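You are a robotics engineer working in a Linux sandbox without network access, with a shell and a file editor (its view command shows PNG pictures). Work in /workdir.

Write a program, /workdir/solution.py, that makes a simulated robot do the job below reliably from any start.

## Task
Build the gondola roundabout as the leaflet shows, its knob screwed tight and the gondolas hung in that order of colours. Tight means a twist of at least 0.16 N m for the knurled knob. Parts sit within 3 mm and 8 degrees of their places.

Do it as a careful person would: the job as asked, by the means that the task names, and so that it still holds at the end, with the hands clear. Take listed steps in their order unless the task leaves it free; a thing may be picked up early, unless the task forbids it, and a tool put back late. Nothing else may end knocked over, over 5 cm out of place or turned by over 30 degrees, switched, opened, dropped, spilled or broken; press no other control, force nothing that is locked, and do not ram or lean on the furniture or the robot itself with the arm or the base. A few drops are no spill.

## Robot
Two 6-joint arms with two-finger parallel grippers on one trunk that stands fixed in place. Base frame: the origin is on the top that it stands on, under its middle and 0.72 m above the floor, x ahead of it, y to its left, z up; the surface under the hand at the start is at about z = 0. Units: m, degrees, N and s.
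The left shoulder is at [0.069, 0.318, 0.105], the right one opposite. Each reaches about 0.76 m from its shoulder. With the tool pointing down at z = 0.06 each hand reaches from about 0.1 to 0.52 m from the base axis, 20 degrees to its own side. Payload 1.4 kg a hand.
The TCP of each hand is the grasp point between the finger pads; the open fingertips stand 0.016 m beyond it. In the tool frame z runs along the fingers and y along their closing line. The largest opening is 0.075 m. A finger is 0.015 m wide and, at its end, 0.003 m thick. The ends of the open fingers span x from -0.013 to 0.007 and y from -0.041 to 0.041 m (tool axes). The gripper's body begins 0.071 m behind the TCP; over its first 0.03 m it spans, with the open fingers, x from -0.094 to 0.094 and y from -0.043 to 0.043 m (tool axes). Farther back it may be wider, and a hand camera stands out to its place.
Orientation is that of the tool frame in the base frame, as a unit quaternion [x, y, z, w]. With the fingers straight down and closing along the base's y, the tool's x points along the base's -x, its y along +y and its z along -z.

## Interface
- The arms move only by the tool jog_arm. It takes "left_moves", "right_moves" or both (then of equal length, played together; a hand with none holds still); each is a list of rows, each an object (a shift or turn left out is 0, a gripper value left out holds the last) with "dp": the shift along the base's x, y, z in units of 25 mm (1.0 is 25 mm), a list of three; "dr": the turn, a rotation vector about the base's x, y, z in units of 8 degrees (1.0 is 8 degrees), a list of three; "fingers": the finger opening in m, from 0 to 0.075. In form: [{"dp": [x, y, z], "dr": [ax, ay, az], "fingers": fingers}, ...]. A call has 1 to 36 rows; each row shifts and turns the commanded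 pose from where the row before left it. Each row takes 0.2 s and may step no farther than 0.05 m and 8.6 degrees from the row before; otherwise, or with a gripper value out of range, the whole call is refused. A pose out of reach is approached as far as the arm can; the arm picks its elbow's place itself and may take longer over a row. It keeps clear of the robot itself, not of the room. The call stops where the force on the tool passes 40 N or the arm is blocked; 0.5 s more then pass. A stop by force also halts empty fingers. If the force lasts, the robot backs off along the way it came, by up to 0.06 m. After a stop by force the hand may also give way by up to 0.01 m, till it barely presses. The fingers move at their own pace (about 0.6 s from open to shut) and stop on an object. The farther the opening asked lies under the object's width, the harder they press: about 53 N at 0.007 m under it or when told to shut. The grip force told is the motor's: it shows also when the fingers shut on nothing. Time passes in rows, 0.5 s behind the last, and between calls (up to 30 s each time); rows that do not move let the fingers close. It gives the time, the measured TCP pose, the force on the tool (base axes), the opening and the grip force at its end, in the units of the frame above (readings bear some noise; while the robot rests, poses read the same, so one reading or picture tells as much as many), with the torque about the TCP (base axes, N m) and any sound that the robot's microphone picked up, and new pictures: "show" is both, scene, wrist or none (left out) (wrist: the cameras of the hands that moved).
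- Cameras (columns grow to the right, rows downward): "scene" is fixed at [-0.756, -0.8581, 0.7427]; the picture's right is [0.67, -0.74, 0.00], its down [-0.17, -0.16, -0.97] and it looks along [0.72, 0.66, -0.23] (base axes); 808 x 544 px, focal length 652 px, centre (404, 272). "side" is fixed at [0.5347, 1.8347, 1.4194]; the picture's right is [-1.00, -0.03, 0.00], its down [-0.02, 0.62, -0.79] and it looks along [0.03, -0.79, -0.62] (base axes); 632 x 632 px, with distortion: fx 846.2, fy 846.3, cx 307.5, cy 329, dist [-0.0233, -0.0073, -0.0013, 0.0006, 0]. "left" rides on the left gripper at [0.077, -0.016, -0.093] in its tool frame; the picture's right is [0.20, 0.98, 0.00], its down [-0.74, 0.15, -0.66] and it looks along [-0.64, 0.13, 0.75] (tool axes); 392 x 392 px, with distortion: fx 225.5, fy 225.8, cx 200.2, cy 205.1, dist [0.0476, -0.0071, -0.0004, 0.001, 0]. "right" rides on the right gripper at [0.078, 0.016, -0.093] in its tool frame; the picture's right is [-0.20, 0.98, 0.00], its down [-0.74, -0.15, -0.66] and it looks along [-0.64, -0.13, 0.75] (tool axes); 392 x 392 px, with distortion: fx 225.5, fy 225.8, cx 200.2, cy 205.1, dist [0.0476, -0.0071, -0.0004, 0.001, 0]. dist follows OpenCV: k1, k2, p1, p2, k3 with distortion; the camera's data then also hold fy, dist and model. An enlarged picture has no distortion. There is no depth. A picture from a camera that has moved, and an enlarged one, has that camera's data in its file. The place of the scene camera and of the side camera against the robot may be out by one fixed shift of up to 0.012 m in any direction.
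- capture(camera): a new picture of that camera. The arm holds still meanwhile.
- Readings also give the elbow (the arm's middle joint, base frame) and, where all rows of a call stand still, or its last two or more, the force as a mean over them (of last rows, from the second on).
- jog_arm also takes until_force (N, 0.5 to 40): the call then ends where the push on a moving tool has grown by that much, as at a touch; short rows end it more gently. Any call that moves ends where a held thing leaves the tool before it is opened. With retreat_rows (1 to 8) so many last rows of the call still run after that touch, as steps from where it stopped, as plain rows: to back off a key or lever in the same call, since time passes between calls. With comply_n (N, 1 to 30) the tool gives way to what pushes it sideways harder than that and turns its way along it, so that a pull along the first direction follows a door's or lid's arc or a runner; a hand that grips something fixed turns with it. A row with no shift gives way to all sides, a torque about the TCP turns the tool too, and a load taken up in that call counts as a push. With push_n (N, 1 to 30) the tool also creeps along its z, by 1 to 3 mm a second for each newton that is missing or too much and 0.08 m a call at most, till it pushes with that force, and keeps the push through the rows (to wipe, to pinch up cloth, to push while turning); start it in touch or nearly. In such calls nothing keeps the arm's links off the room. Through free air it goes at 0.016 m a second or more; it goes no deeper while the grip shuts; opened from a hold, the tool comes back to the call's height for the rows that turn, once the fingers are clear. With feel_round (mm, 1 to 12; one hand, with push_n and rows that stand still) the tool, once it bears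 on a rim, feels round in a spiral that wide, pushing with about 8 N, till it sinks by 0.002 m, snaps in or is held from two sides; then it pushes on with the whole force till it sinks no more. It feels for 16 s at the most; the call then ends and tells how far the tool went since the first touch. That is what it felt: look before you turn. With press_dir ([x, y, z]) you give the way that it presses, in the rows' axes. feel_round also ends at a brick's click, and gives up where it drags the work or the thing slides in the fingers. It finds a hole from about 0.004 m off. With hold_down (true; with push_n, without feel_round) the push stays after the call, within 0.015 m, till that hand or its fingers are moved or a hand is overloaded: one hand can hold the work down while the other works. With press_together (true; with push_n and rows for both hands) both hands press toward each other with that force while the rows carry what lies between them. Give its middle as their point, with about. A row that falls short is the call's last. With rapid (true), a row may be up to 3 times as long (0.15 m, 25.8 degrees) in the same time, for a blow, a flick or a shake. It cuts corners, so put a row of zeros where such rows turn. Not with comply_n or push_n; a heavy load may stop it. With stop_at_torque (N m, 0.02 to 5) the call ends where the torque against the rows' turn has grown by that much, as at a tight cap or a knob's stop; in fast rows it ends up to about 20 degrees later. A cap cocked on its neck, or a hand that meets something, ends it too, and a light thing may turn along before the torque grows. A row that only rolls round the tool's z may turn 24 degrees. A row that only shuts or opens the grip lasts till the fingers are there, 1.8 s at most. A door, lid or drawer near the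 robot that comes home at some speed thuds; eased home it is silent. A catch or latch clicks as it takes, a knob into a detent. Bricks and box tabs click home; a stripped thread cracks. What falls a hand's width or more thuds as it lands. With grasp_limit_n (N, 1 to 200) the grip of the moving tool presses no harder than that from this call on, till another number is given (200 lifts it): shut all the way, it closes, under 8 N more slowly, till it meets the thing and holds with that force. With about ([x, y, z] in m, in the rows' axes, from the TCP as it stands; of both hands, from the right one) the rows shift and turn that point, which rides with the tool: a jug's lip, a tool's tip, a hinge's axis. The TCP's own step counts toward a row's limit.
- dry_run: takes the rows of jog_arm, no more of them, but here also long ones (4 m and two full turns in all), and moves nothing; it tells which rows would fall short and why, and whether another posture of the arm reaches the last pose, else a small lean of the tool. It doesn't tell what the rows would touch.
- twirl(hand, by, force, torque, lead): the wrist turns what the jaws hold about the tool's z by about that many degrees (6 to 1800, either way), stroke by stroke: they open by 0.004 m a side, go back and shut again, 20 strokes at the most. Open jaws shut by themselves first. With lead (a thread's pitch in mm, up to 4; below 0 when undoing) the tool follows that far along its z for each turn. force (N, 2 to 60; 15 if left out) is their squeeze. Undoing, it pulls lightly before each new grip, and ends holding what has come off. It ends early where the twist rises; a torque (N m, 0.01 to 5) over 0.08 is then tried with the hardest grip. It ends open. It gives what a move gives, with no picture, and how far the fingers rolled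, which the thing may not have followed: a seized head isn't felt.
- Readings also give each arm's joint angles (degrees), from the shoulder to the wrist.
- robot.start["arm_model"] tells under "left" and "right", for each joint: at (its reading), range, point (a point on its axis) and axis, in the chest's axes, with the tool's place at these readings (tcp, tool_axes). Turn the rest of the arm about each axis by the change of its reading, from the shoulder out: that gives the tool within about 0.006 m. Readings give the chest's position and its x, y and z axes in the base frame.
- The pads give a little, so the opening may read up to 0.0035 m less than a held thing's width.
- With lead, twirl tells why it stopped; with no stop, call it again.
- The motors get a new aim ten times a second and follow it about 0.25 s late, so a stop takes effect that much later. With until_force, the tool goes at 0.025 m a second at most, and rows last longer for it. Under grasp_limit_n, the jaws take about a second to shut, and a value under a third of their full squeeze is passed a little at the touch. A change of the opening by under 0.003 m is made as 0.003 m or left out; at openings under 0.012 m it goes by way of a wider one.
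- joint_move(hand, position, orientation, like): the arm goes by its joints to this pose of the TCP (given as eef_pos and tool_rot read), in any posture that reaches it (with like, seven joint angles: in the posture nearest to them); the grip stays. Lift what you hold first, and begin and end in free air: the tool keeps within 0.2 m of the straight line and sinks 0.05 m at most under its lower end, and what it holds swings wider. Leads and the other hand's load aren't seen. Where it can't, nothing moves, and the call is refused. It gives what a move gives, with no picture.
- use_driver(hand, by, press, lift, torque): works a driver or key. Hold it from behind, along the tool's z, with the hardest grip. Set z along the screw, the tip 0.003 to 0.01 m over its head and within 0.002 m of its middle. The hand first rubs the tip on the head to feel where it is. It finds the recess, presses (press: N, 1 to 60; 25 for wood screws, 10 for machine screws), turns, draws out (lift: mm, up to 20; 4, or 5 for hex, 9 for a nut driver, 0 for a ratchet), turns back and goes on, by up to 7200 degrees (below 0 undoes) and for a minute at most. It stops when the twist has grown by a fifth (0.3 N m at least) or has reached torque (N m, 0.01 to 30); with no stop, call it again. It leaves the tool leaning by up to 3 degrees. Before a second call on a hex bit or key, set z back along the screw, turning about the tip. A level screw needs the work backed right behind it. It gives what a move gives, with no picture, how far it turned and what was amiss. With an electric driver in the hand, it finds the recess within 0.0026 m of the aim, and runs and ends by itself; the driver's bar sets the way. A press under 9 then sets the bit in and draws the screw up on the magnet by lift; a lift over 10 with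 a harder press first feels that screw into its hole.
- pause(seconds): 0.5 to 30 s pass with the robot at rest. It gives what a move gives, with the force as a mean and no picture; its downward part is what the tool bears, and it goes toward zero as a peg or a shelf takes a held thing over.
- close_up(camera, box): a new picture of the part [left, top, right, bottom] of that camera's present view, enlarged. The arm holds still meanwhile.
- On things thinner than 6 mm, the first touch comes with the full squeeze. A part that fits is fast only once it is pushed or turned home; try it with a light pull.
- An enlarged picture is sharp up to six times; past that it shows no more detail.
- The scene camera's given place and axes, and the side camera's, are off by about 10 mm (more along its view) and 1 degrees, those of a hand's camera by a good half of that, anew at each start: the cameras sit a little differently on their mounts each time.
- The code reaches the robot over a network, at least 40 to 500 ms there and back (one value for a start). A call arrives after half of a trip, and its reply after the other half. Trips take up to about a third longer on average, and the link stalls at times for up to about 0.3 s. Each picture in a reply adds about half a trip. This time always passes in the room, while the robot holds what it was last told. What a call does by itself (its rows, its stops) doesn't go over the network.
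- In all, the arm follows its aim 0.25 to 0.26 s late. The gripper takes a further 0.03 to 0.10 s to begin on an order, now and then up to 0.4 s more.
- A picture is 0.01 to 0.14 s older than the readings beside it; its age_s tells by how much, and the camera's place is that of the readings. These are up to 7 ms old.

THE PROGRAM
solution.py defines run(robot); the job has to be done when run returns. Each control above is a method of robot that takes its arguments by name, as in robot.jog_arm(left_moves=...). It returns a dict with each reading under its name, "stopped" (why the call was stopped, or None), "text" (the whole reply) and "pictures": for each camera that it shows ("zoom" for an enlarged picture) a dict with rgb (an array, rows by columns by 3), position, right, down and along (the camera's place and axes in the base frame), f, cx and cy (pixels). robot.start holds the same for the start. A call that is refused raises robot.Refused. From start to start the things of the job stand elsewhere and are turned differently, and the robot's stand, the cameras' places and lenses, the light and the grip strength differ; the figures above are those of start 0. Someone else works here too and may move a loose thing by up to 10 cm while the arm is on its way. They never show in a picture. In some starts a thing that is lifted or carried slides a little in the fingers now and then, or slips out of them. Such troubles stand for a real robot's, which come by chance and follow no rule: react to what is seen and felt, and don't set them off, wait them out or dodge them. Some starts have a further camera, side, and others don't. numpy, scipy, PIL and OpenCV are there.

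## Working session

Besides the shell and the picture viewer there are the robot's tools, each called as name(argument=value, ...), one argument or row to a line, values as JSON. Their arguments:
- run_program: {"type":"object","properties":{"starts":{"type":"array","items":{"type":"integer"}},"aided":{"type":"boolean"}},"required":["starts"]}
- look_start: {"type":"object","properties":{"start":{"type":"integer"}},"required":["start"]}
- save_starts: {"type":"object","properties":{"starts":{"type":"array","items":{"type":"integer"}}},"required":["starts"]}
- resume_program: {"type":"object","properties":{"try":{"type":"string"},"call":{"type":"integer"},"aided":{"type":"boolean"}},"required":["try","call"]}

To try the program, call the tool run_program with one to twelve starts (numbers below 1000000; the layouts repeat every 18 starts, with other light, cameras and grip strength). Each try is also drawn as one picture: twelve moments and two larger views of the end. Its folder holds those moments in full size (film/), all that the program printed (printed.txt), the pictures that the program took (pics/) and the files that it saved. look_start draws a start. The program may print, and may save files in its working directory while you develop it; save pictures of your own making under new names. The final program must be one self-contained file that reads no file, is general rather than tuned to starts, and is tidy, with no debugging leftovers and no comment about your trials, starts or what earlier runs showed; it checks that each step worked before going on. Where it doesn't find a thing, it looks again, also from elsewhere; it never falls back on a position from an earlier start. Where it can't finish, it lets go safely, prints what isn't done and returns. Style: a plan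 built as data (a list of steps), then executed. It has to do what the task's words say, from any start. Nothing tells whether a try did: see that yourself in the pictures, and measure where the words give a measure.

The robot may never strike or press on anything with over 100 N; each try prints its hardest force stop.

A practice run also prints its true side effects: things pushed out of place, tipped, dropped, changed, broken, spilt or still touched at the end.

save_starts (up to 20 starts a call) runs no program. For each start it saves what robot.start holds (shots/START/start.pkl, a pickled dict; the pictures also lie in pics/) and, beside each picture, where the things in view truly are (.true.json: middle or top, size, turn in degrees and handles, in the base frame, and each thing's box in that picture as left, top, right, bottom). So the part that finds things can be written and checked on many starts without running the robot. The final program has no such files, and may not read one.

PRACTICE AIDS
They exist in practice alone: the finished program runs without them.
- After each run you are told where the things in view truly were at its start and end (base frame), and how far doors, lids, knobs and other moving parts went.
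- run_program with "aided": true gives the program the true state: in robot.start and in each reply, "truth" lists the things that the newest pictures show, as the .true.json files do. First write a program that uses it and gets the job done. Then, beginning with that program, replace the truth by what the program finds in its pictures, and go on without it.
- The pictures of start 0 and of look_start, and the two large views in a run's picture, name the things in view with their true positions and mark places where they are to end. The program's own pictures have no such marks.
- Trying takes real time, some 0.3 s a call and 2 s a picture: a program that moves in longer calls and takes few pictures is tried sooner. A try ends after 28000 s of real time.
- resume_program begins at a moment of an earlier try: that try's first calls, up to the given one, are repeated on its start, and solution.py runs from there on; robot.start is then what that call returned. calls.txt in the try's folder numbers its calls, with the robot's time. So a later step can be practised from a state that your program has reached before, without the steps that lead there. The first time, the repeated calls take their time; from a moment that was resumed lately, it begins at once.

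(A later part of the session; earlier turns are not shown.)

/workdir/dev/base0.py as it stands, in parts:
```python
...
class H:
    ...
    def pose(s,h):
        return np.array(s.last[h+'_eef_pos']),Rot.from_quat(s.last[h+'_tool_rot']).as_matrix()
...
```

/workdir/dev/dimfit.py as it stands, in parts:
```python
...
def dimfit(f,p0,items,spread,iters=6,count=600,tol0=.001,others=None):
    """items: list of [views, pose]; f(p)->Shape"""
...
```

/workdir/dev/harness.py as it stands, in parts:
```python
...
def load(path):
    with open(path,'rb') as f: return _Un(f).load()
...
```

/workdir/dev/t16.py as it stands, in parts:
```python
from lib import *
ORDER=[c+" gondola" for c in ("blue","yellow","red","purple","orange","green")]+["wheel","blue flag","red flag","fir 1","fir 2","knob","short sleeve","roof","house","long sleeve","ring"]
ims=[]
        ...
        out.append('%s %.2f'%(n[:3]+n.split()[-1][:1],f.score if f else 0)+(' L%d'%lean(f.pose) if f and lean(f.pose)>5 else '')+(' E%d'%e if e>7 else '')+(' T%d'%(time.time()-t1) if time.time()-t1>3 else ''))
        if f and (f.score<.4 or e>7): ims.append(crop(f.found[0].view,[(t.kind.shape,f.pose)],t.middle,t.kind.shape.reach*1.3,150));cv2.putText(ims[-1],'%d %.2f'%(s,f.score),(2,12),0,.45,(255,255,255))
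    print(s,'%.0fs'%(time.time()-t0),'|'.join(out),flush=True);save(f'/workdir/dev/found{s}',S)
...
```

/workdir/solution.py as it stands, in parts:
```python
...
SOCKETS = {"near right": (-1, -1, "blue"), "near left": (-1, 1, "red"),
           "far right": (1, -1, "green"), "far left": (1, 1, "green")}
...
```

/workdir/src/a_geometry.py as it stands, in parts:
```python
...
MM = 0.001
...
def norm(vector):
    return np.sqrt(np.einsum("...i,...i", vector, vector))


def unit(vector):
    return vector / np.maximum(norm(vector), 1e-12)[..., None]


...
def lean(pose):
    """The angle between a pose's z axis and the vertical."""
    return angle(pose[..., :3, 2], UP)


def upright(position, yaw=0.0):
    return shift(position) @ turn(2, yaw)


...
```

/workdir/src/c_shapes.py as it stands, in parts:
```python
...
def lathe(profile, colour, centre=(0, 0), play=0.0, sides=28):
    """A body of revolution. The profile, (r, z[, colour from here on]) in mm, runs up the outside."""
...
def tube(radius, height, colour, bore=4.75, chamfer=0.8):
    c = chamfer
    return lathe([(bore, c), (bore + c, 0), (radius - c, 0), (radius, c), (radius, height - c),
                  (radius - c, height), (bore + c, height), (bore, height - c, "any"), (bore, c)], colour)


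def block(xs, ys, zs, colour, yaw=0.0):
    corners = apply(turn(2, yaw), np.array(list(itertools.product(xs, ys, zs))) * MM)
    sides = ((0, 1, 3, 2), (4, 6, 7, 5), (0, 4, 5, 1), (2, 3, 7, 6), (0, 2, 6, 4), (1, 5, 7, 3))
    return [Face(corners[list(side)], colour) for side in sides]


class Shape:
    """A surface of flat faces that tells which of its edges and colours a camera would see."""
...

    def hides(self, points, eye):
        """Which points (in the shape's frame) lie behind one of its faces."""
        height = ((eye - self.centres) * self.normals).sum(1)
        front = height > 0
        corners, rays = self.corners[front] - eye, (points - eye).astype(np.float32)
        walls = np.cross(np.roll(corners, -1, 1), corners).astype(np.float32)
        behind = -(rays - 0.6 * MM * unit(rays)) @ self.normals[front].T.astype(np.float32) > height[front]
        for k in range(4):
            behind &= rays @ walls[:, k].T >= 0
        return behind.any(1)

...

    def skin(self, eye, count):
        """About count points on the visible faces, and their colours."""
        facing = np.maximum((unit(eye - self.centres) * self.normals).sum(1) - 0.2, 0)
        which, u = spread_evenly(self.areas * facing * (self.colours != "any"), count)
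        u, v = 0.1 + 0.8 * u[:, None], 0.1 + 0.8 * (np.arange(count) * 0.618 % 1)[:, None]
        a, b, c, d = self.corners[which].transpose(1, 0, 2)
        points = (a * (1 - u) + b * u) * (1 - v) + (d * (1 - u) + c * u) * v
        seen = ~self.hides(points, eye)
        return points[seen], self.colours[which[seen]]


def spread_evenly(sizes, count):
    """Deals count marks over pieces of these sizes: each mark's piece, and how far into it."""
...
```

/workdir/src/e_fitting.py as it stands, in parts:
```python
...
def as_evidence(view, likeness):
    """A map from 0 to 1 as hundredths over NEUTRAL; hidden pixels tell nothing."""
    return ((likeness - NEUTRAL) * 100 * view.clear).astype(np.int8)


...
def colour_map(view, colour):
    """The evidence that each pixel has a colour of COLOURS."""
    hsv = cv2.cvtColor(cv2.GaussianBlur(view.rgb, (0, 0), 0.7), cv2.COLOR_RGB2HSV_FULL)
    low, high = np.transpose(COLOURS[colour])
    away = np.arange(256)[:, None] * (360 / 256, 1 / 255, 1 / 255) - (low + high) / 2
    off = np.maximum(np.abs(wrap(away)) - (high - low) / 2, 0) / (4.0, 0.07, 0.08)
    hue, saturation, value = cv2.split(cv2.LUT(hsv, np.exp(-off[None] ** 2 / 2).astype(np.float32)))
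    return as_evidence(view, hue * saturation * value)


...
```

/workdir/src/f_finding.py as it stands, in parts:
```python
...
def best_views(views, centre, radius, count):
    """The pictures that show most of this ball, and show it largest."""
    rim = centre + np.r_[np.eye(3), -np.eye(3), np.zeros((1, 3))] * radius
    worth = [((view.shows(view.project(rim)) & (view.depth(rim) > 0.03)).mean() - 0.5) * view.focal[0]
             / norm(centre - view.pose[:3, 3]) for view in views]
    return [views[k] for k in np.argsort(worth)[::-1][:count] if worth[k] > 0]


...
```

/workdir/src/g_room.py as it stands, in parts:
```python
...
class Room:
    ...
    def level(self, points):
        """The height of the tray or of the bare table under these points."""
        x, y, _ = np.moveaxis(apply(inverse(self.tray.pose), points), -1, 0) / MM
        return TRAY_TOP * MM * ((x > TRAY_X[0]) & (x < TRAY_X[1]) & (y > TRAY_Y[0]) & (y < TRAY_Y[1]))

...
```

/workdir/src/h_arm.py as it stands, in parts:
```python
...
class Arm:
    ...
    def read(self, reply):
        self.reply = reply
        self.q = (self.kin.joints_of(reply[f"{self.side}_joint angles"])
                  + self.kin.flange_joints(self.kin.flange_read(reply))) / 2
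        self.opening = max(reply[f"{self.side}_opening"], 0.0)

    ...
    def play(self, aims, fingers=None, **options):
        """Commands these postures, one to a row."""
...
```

View /workdir/dev/m.png

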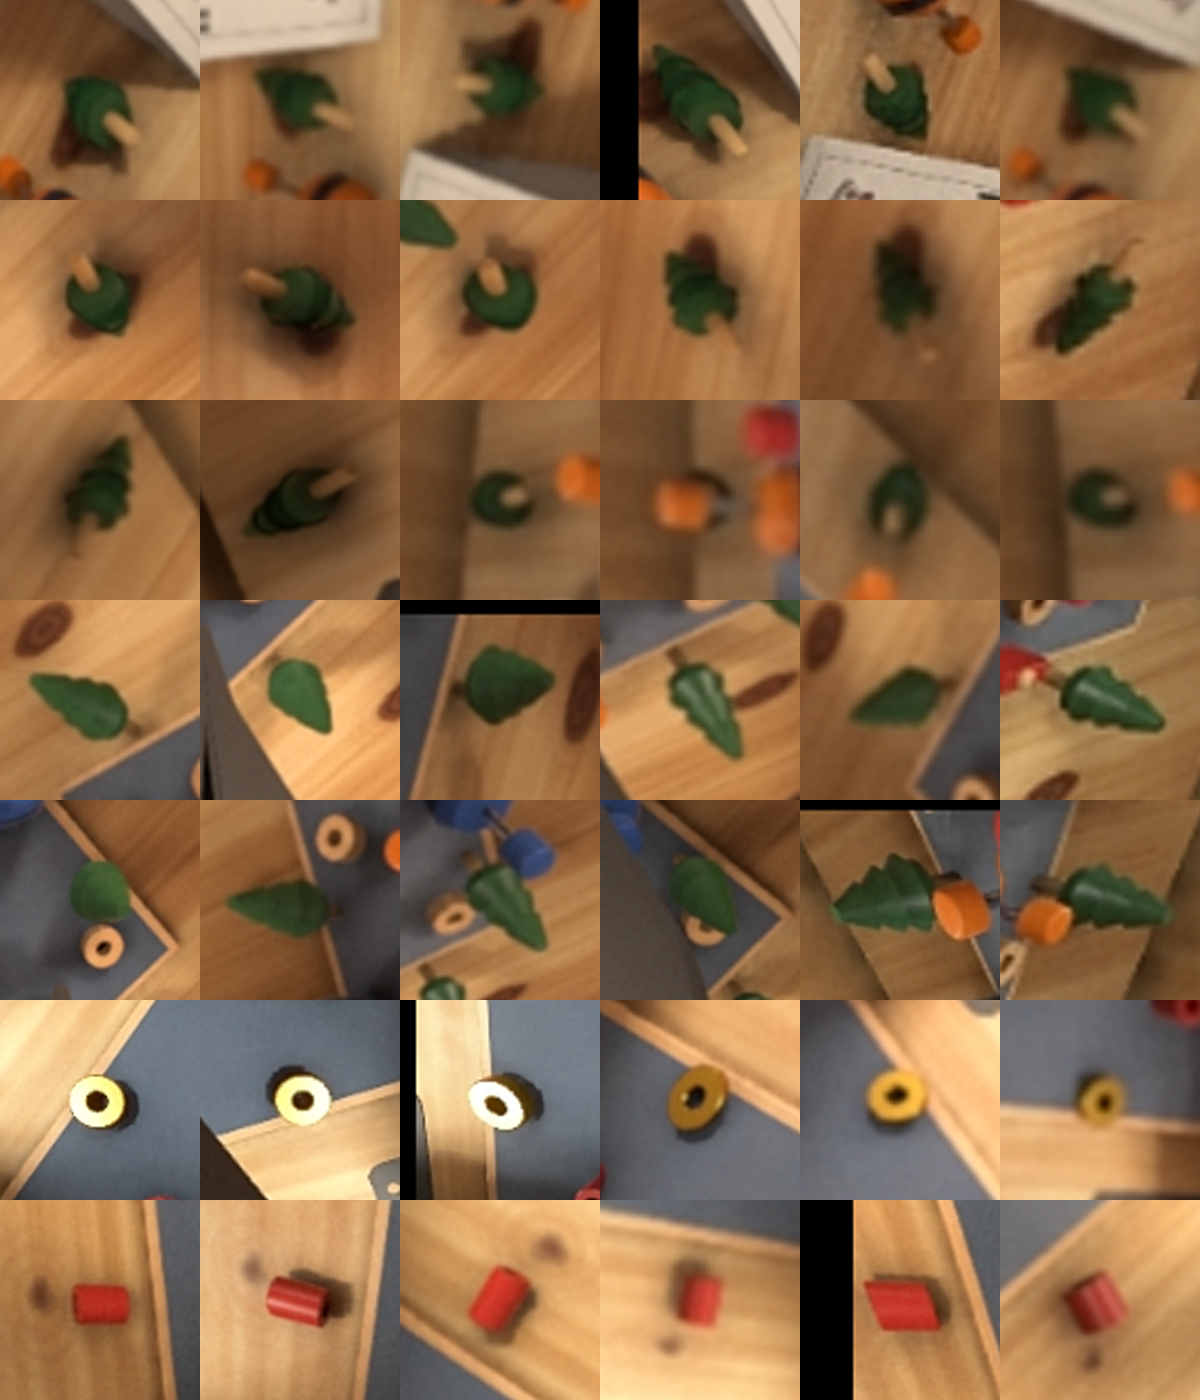

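View /workdir/dev/m2.png

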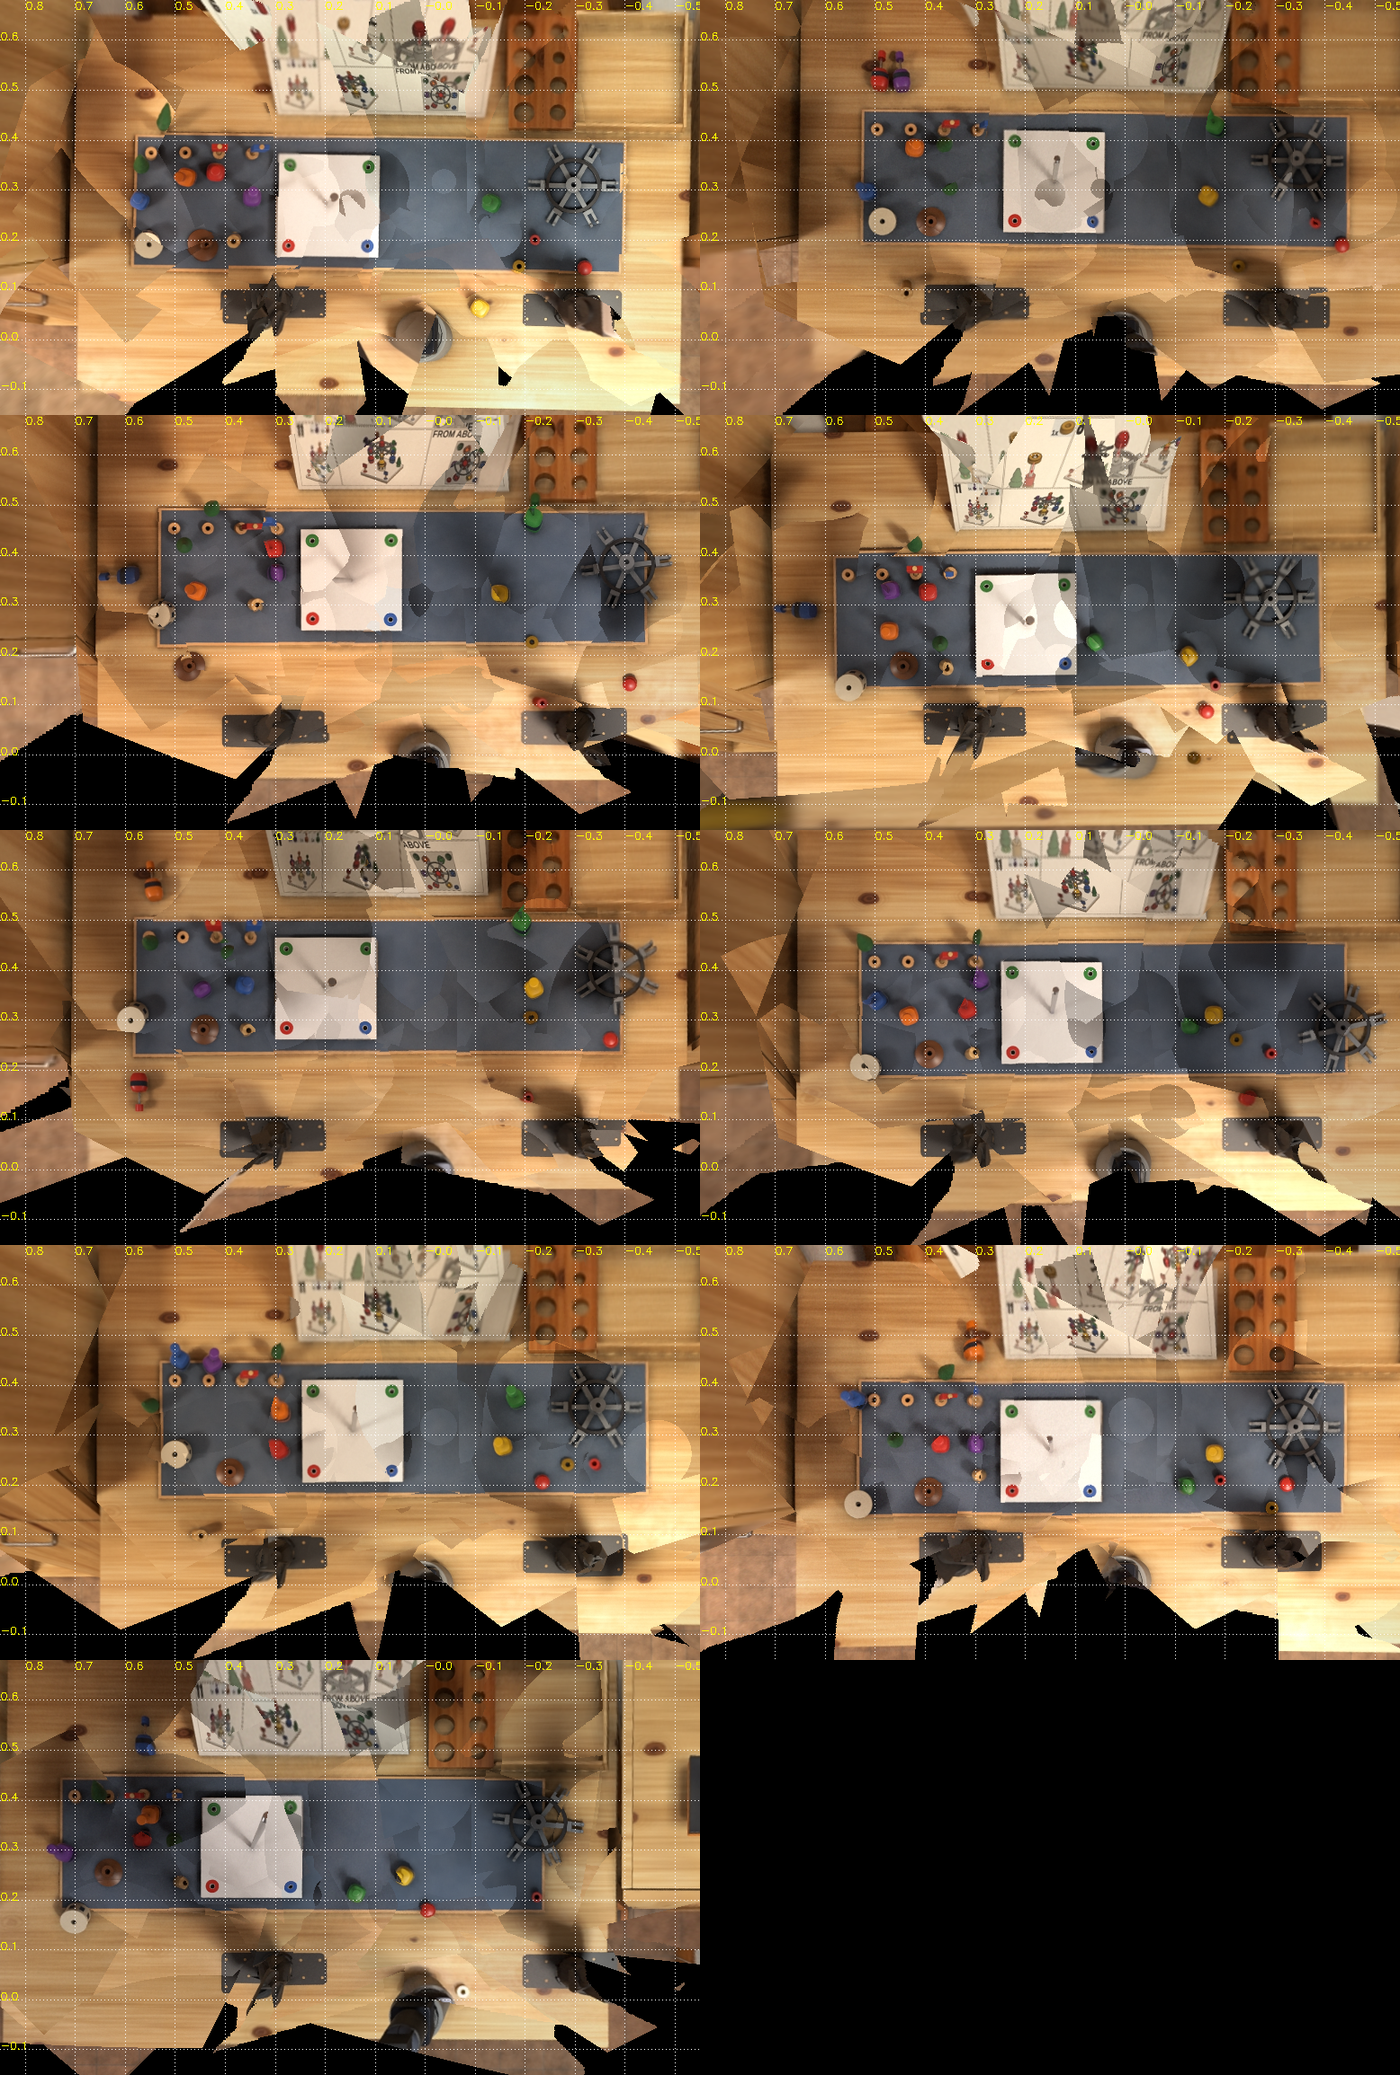

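```bash
cd /workdir && python3 - <<'E'
p='src/c_shapes.py';s=open(p).read()
a=s.index('    def hides');b=s.index('    def skin')
s=s[:a]+'''    def crossings(self, points, eye):
        """Which of the rays to these points (in the shape's frame) meet a face, and which do before their point."""
        height = ((eye - self.centres) * self.normals).sum(1)
        front = height > 0
        corners, rays = self.corners[front] - eye, (points - eye).astype(np.float32)
        walls = np.cross(np.roll(corners, -1, 1), corners).astype(np.float32)
        meet = rays @ walls[:, 0].T >= 0
        for k in (1, 2, 3):
            meet &= rays @ walls[:, k].T >= 0
        before = -(rays - 0.6 * MM * unit(rays)) @ self.normals[front].T.astype(np.float32) > height[front]
        return meet.any(1), (meet & before).any(1)

    def hides(self, points, eye):
        return self.crossings(points, eye)[1]

    def outline(self, eye, count):
        """About count points on the visible edges: place, direction, weight and play."""
        front = (((eye - self.centres) * self.normals).sum(1) > 0)[self.beside]
        visible = (front[:, 0] != front[:, 1]) | ((self.painted | self.creased) & front.any(1))
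        run = self.edges[:, 1] - self.edges[:, 0]
        which, share = spread_evenly(norm(np.cross(run, unit(self.edges[:, 0] - eye))) * visible, int(count * 1.4))
        points = self.edges[which, 0] + run[which] * share[:, None]
        inner, behind = self.crossings(points + 0.1 * MM * self.normals[self.beside[which]].sum(1), eye)
        weights = np.where(inner & ~self.painted[which], 0.3, 1.0)
        return [values[~behind] for values in (points, unit(run[which]), weights, self.play[which])]

'''+s[b:]
open(p,'w').write(s)
p='src/e_fitting.py';s=open(p).read()
s=s.replace('''    return as_evidence(view, hue * saturation * value)''','''    glare = 0.7 * (view.rgb[..., 1] > 240) * (colour in ("wood", "brass", "cream"))
    return as_evidence(view, np.maximum(hue * saturation * value, glare))''')
open(p,'w').write(s)
E
cd dev; sed -i 's/"wheel","blue flag","red flag","fir 1","fir 2","knob","short sleeve",/"wheel","fir 1","fir 2","knob","short sleeve","blue flag","red flag",/; s/f.score<.4 /f.score<.42 /' t16.py
(timeout 500 python3 t16.py 0 1 2 3 4 5 6 7 8 > o1.txt &  timeout 500 python3 t16.py 9 10 11 12 13 14 15 16 17 > o2.txt; wait); cat o1.txt o2.txt
```

```text
0 17s blug 0.47|yelg 0.68|redg 0.54|purg 0.43 L87|orag 0.61|greg 0.62|whew 0.53|fir1 0.39|fir2 0.39|knok 0.55|shos 0.64|bluf 0.41 T3|redf 0.48|roor 0.59|houh 0.72|lons 0.76|rinr 0.51
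1 25s blug 0.50|yelg 0.71|redg 0.61|purg 0.59|orag 0.51 L90 T3|greg 0.61|whew 0.55|fir1 0.48|fir2 0.46|knok 0.59|shos 0.82|bluf 0.36 L89 E268 T5|redf 0.40 T4|roor 0.70|houh 0.46 E10|lons 0.70|rinr 0.58
2 22s blug 0.56 L90|yelg 0.75|redg 0.60|purg 0.52 L90|orag 0.49|greg 0.69|whew 0.49|fir1 0.54|fir2 0.52|knok 0.59|shos 0.56 L89|bluf 0.43 T3|redf 0.44 T4|roor 0.77|houh 0.91|lons 0.87|rinr 0.59
3 27s blug 0.43 T4|yelg 0.53|redg 0.55|purg 0.60|orag 0.66|greg 0.73|whew 0.50|fir1 0.39 T4|fir2 0.33 T3|knok 0.63|shos 0.75|bluf 0.37 T4|redf 0.37 T3|roor 0.58|houh 0.61|lons 0.68|rinr 0.55
4 39s blug 0.48|yelg 0.70|redg 0.49 L90|purg 0.53 L90|orag 0.67|greg 0.52|whew 0.47 T15|fir1 0.60|fir2 0.51|knok 0.56|shos 0.74|bluf 0.47|redf 0.53|roor 0.77|houh 0.82|lons 0.65 T11|rinr 0.46
5 27s blug 0.49|yelg 0.71|redg 0.60|purg 0.61|orag 0.47 L90|greg 0.56|whew 0.48|fir1 0.38 T3|fir2 0.38 T3|knok 0.67|shos 0.74|bluf 0.36 T5|redf 0.34 T5|roor 0.73|houh 0.67|lons 0.74|rinr 0.48
6 30s blug 0.64|yelg 0.66|redg 0.62 L90|purg 0.67|orag 0.65 L91|greg 0.69|whew 0.38 T10|fir1 0.41 T3|fir2 0.41|knok 0.55|shos 0.66|bluf 0.47 T3|redf 0.46|roor 0.66|houh 0.78|lons 0.91|rinr 0.67
7 17s blug 0.53 L90|yelg 0.76|redg 0.69|purg 0.66|orag 0.74|greg 0.65|whew 0.57|fir1 0.55|fir2 0.53|knok 0.57|shos 0.76|bluf 0.42 T5|redf 0.49|roor 0.77|houh 0.79|lons 0.91|rinr 0.66
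8 15s blug 0.55|yelg 0.71|redg 0.63 L90|purg 0.64|orag 0.69|greg 0.59|whew 0.47|fir1 0.51|fir2 0.50|knok 0.70|shos 0.68 L89|bluf 0.45|redf 0.49|roor 0.72|houh 0.88|lons 0.88|rinr 0.45 T3
9 12s blug 0.59 L90|yelg 0.66|redg 0.67|purg 0.61|orag 0.65|greg 0.73|whew 0.48|fir1 0.66|fir2 0.50|knok 0.53|shos 0.69|bluf 0.50|redf 0.58|roor 0.68|houh 0.72|lons 0.87|rinr 0.56
10 30s blug 0.68|yelg 0.71|redg 0.64 L91 T3|purg 0.65|orag 0.52 L91|greg 0.54|whew 0.40 T15|fir1 0.50|fir2 0.46|knok 0.57|shos 0.76|bluf 0.53|redf 0.53|roor 0.76|houh 0.75|lons 0.89|rinr 0.65
11 16s blug 0.50|yelg 0.67|redg 0.64|purg 0.65|orag 0.68|greg 0.56|whew 0.47|fir1 0.45|fir2 0.44|knok 0.56|shos 0.78|bluf 0.45 T3|redf 0.51|roor 0.78|houh 0.79|lons 0.86|rinr 0.54
12 10s blug 0.57|yelg 0.68|redg 0.68|purg 0.65|orag 0.67|greg 0.58|whew 0.59|fir1 0.54|fir2 0.56|knok 0.55|shos 0.61|bluf 0.53|redf 0.57|roor 0.81|houh 0.76|lons 0.92|rinr 0.76
13 34s blug 0.56|yelg 0.73|redg 0.72|purg 0.59|orag 0.72|greg 0.60|whew 0.41 T12|fir1 0.46|fir2 0.46|knok 0.73|shos 0.69|bluf 0.48|redf 0.54|roor 0.81|houh 0.83|lons 0.57 T12|rinr 0.63
14 28s blug 0.54|yelg 0.71|redg 0.66|purg 0.73|orag 0.70|greg 0.71|whew 0.33 T12|fir1 0.50|fir2 0.49 T3|knok 0.63|shos 0.75|bluf 0.48|redf 0.46|roor 0.77|houh 0.76|lons 0.85|rinr 0.50
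15 9s blug 0.53|yelg 0.73|redg 0.63|purg 0.62|orag 0.53 L90|greg 0.68|whew 0.52|fir1 0.55|fir2 0.50|knok 0.71|shos 0.85|bluf 0.46|redf 0.56|roor 0.76|houh 0.81|lons 0.88|rinr 0.57
16 36s blug 0.61|yelg 0.72|redg 0.61|purg 0.61|orag 0.68|greg 0.69|whew 0.31 T15|fir1 0.57|fir2 0.51|knok 0.47|shos 0.48|bluf 0.46|redf 0.54|roor 0.75|houh 0.46|lons 0.67 T11|rinr 0.53
17 29s blug 0.59 L90|yelg 0.71|redg 0.60|purg 0.61|orag 0.49|greg 0.65|whew 0.32 T18|fir1 0.47|fir2 0.47|knok 0.51|shos 0.53|bluf 0.45|redf 0.52|roor 0.66|houh 0.47|lons 0.81|rinr 0.54
```

```bash
cd /workdir/dev; cat > t19.py <<'E'
from dimfit import *
def gond(p): return lathe([(0,0),(p[0],0),(p[1],p[2]),(p[3],p[4],'dark'),(p[3],p[5],'red'),(p[6],p[7]),(p[8],p[9]),(0,p[10])],'red',play=1.2,sides=20)+lathe([(p[11],38),(p[11],p[12])],'any',sides=12)+lathe([(0,p[12]),(p[13]-.8,p[12]),(p[13],p[12]+.8),(p[13],73.2),(p[13]-.8,74),(0,74)],'red',sides=20)
def fir(p): return lathe([(0,0),(3.2,0),(4,.8),(4,p[0],'green'),(p[1],p[0]),(p[1],p[2]),(p[3],p[4]),(p[5],p[6]),(p[7],p[8]),(p[9],p[10]),(p[11],p[12]),(p[13],69),(0,69)],'wood',sides=20)
def flag(p): return lathe([(p[0],0),(p[0],63.3),(p[0]-.7,64),(0,64)],'wood',sides=16)+block((-p[3],p[3]),(-p[4],p[4]),(p[1],p[2]),'red')
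def knob(p): return lathe([(0,0),(p[0],0),(p[0],p[1]),(p[2],p[3]),(p[4],p[5]),(0,p[5]+1)],'red',play=.25)
def roof(p): return lathe([(0,0),(p[3],0),(p[3],p[0]),(p[1],p[2]),(p[1],21.2),(p[1]-.8,22),(5.55,22),(4.75,21.2,'any'),(4.75,0)],'red')
def wheel(p):
    F=tube(p[0],24,'grey',chamfer=.6)+lathe([(p[1],0),(p[2],0),(p[2],p[3]),(p[1],p[3]),(p[1],0)],'dark',sides=36)
    for a in range(0,360,60):
        F+=block((14,p[1]),(-p[4],p[4]),(0,p[5]),'grey',a)+block((p[6],p[7]),(-p[8],p[8]),(0,p[9]),'grey',a)
        for s in ((p[10],p[8]),(-p[8],-p[10])): F+=block((p[7],p[11]),s,(0,p[12]),'grey',a)+block((p[11],p[14]),s,(0,p[13]),'grey',a)
    return F
J={'gondola':(gond,[12,16.3,4.5,17,17,26.5,16,30,13.5,35,39.5,2.4,60,7.8]),'fir':(fir,[22,10.3,25,15,29.2,9.2,39.5,12.5,41.4,6.2,52.5,8.9,53.4,3]),
'flag':(flag,[4,43,62.4,4.5,13]),'knob':(knob,[14.8,14,13.5,14.2,11.8,20]),'roof':(roof,[3,12,12,29]),'wheel':(wheel,[15,50,57,7.4,5,7,57.5,66,10,11,4,86.5,7.5,10.7,91])}
SS=[load(f'found{s}.pkl') for s in (2,4,7,8,9,10,11,12,13,15)]
for n in sys.argv[1:]:
    f,p0=J[n];items=[[best_views(S.views,t.middle,.03,4),t.pose] for S in SS for t in S.room.parts if n in t.name and (n!='gondola' or t.name[0] in 'yo')]
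    print(n,p0,'z',np.median([(P[2,3]-S.room.level(P[:3,3]))*1000 for S in SS for t in S.room.parts if n in t.name for P in [t.pose]]).round(1));dimfit(lambda p:Shape(f(p)),p0,items,(.02,.02,.001,.5,.5,5),iters=4,count=300,tol0=.0006)
E
(timeout 500 python3 t19.py gondola flag knob > o1.txt &  timeout 500 python3 t19.py fir roof wheel > o2.txt; wait); cat o1.txt o2.txt
```

```text
gondola [12, 16.3, 4.5, 17, 17, 26.5, 16, 30, 13.5, 35, 39.5, 2.4, 60, 7.8] z -1.6
p [13.06, 16.76, 5.01, 17.53, 16.45, 26.34, 16.5, 30.09, 14.29, 34.38, 39.5, 2.8, 60.11, 7.75] sd [0.24, 0.14, 0.39, 0.04, 0.17, 0.14, 0.45, 1.15, 0.1, 0.2, 3.16, 0.08, 0.17, 0.03] res px 0.57 20
flag [4, 43, 62.4, 4.5, 13] z -2.2
p [3.98, 43.01, 62.35, 4.26, 12.64] sd [0.03, 0.11, 0.09, 0.03, 0.03] res px 0.32 20
knob [14.8, 14, 13.5, 14.2, 11.8, 20] z -2.8
p [14.5, 11.94, 14.74, 12.03, 11.75, 18.17] sd [0.05, 0.24, 0.06, 0.22, 0.06, 0.19] res px 0.4 10
fir [22, 10.3, 25, 15, 29.2, 9.2, 39.5, 12.5, 41.4, 6.2, 52.5, 8.9, 53.4, 3] z -1.2
p [22.14, 11.91, 27.75, 14.94, 29.4, 10.18, 40.01, 12.38, 41.4, 7.44, 53.03, 8.87, 53.54, 3.05] sd [0.29, 0.17, 0.88, 0.03, 0.16, 1.33, 2.83, 0.06, 0.25, 1.27, 2.9, 0.09, 0.3, 0.08] res px 0.2 20
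roof [3, 12, 12, 29] z -1.0
p [2.97, 11.88, 11.42, 28.94] sd [0.13, 0.06, 0.31, 0.03] res px 0.27 10
wheel [15, 50, 57, 7.4, 5, 7, 57.5, 66, 10, 11, 4, 86.5, 7.5, 10.7, 91] z -0.3
p [14.79, 49.34, 57.04, 7.48, 4.64, 7.44, 57.23, 65.62, 9.76, 10.92, 4.25, 86.55, 8.04, 10.49, 90.43] sd [0.12, 0.09, 0.1, 0.24, 0.06, 0.22, 0.16, 0.17, 0.06, 0.27, 0.08, 0.41, 0.23, 0.36, 0.19] res px 0.33 10
```

View /workdir/dev/m0.png

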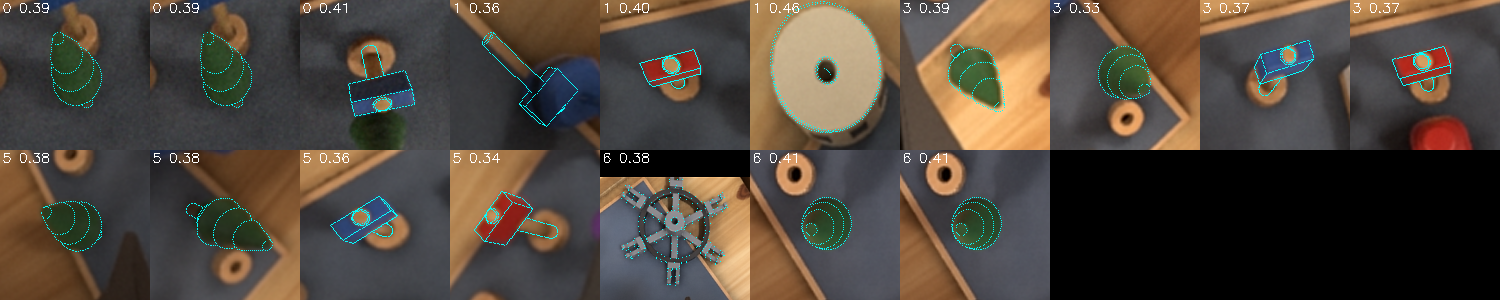

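```bash
cd /workdir/dev; cat > t20.py <<'E'
from dimfit import *
def base(p):
    top=p[0];F=block((-p[1],p[1]),(-p[2],p[2]),(p[7],top),'white')+lathe([(p[8],top),(p[8],p[3]-1),(3,p[3]),(0,p[3])],'steel',sides=16)
    for x,y,c in SOCKETS.values(): F+=lathe([(p[4],p[9]),(p[5],p[9])],c,(x*p[6],y*p[6]),sides=20)
    return F
def tb(p): return tube(p[0],p[1],'wood',p[2])
SS=[load(f'found{s}.pkl') for s in (2,4,7,8,9,10,12,15)]
print('tray-base z',[round((S.room.tray.pose[2,3]-S.room.base.pose[2,3])*1000,1) for S in SS])
dimfit(lambda p:Shape(base(p)),[20,100,100,178,13,5,78,0,4,20.4],[[best_views(S.views,S.room.base.middle,.08,10),S.room.base.pose] for S in SS],(.02,.02,.00001,.05,.05,5),iters=4,count=900,tol0=.0006)
for n,p0 in (('house',[26,30,4.75]),('long sleeve',[12,36,4.75]),('short sleeve',[10,24,4.75]),('ring',[13,9,4.75])):
    it=[[best_views(S.views,t.middle,.03,5),upright([*t.pose[:2,3],S.room.base.pose[2,3]])] for S in SS for t in [S.room.things[n]] if S.room.level(t.pose[:3,3])>0 and lean(t.pose)<5]
    print(n,end=' ');dimfit(lambda p:Shape(tb(p)),p0,it,(.02,.02,.00001,.05,.05,5),iters=4,count=200,tol0=.001)
E
timeout 500 python3 t20.py
```

```text
tray-base z [np.float64(-0.9), np.float64(-0.8), np.float64(-1.0), np.float64(-0.8), np.float64(-0.6), np.float64(-1.0), np.float64(-1.0), np.float64(-0.7)]
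p [19.91, 99.98, 100.0, 176.43, 12.89, 4.17, 78.1, 1.69, 3.94, 20.21] sd [0.03, 0.01, 0.01, 0.1, 0.01, 0.03, 0.01, 0.08, 0.02, 0.03] res px 0.09 8
house p [25.93, 29.41, 4.65] sd [0.03, 0.09, 0.06] res px 0.3 8
long sleeve p [11.9, 34.59, 4.71] sd [0.03, 0.07, 0.04] res px 0.32 7
short sleeve p [9.89, 22.91, 4.44] sd [0.05, 0.14, 0.07] res px 0.43 4
ring p [12.74, 7.9, 4.79] sd [0.04, 0.12, 0.06] res px 0.5 5
```

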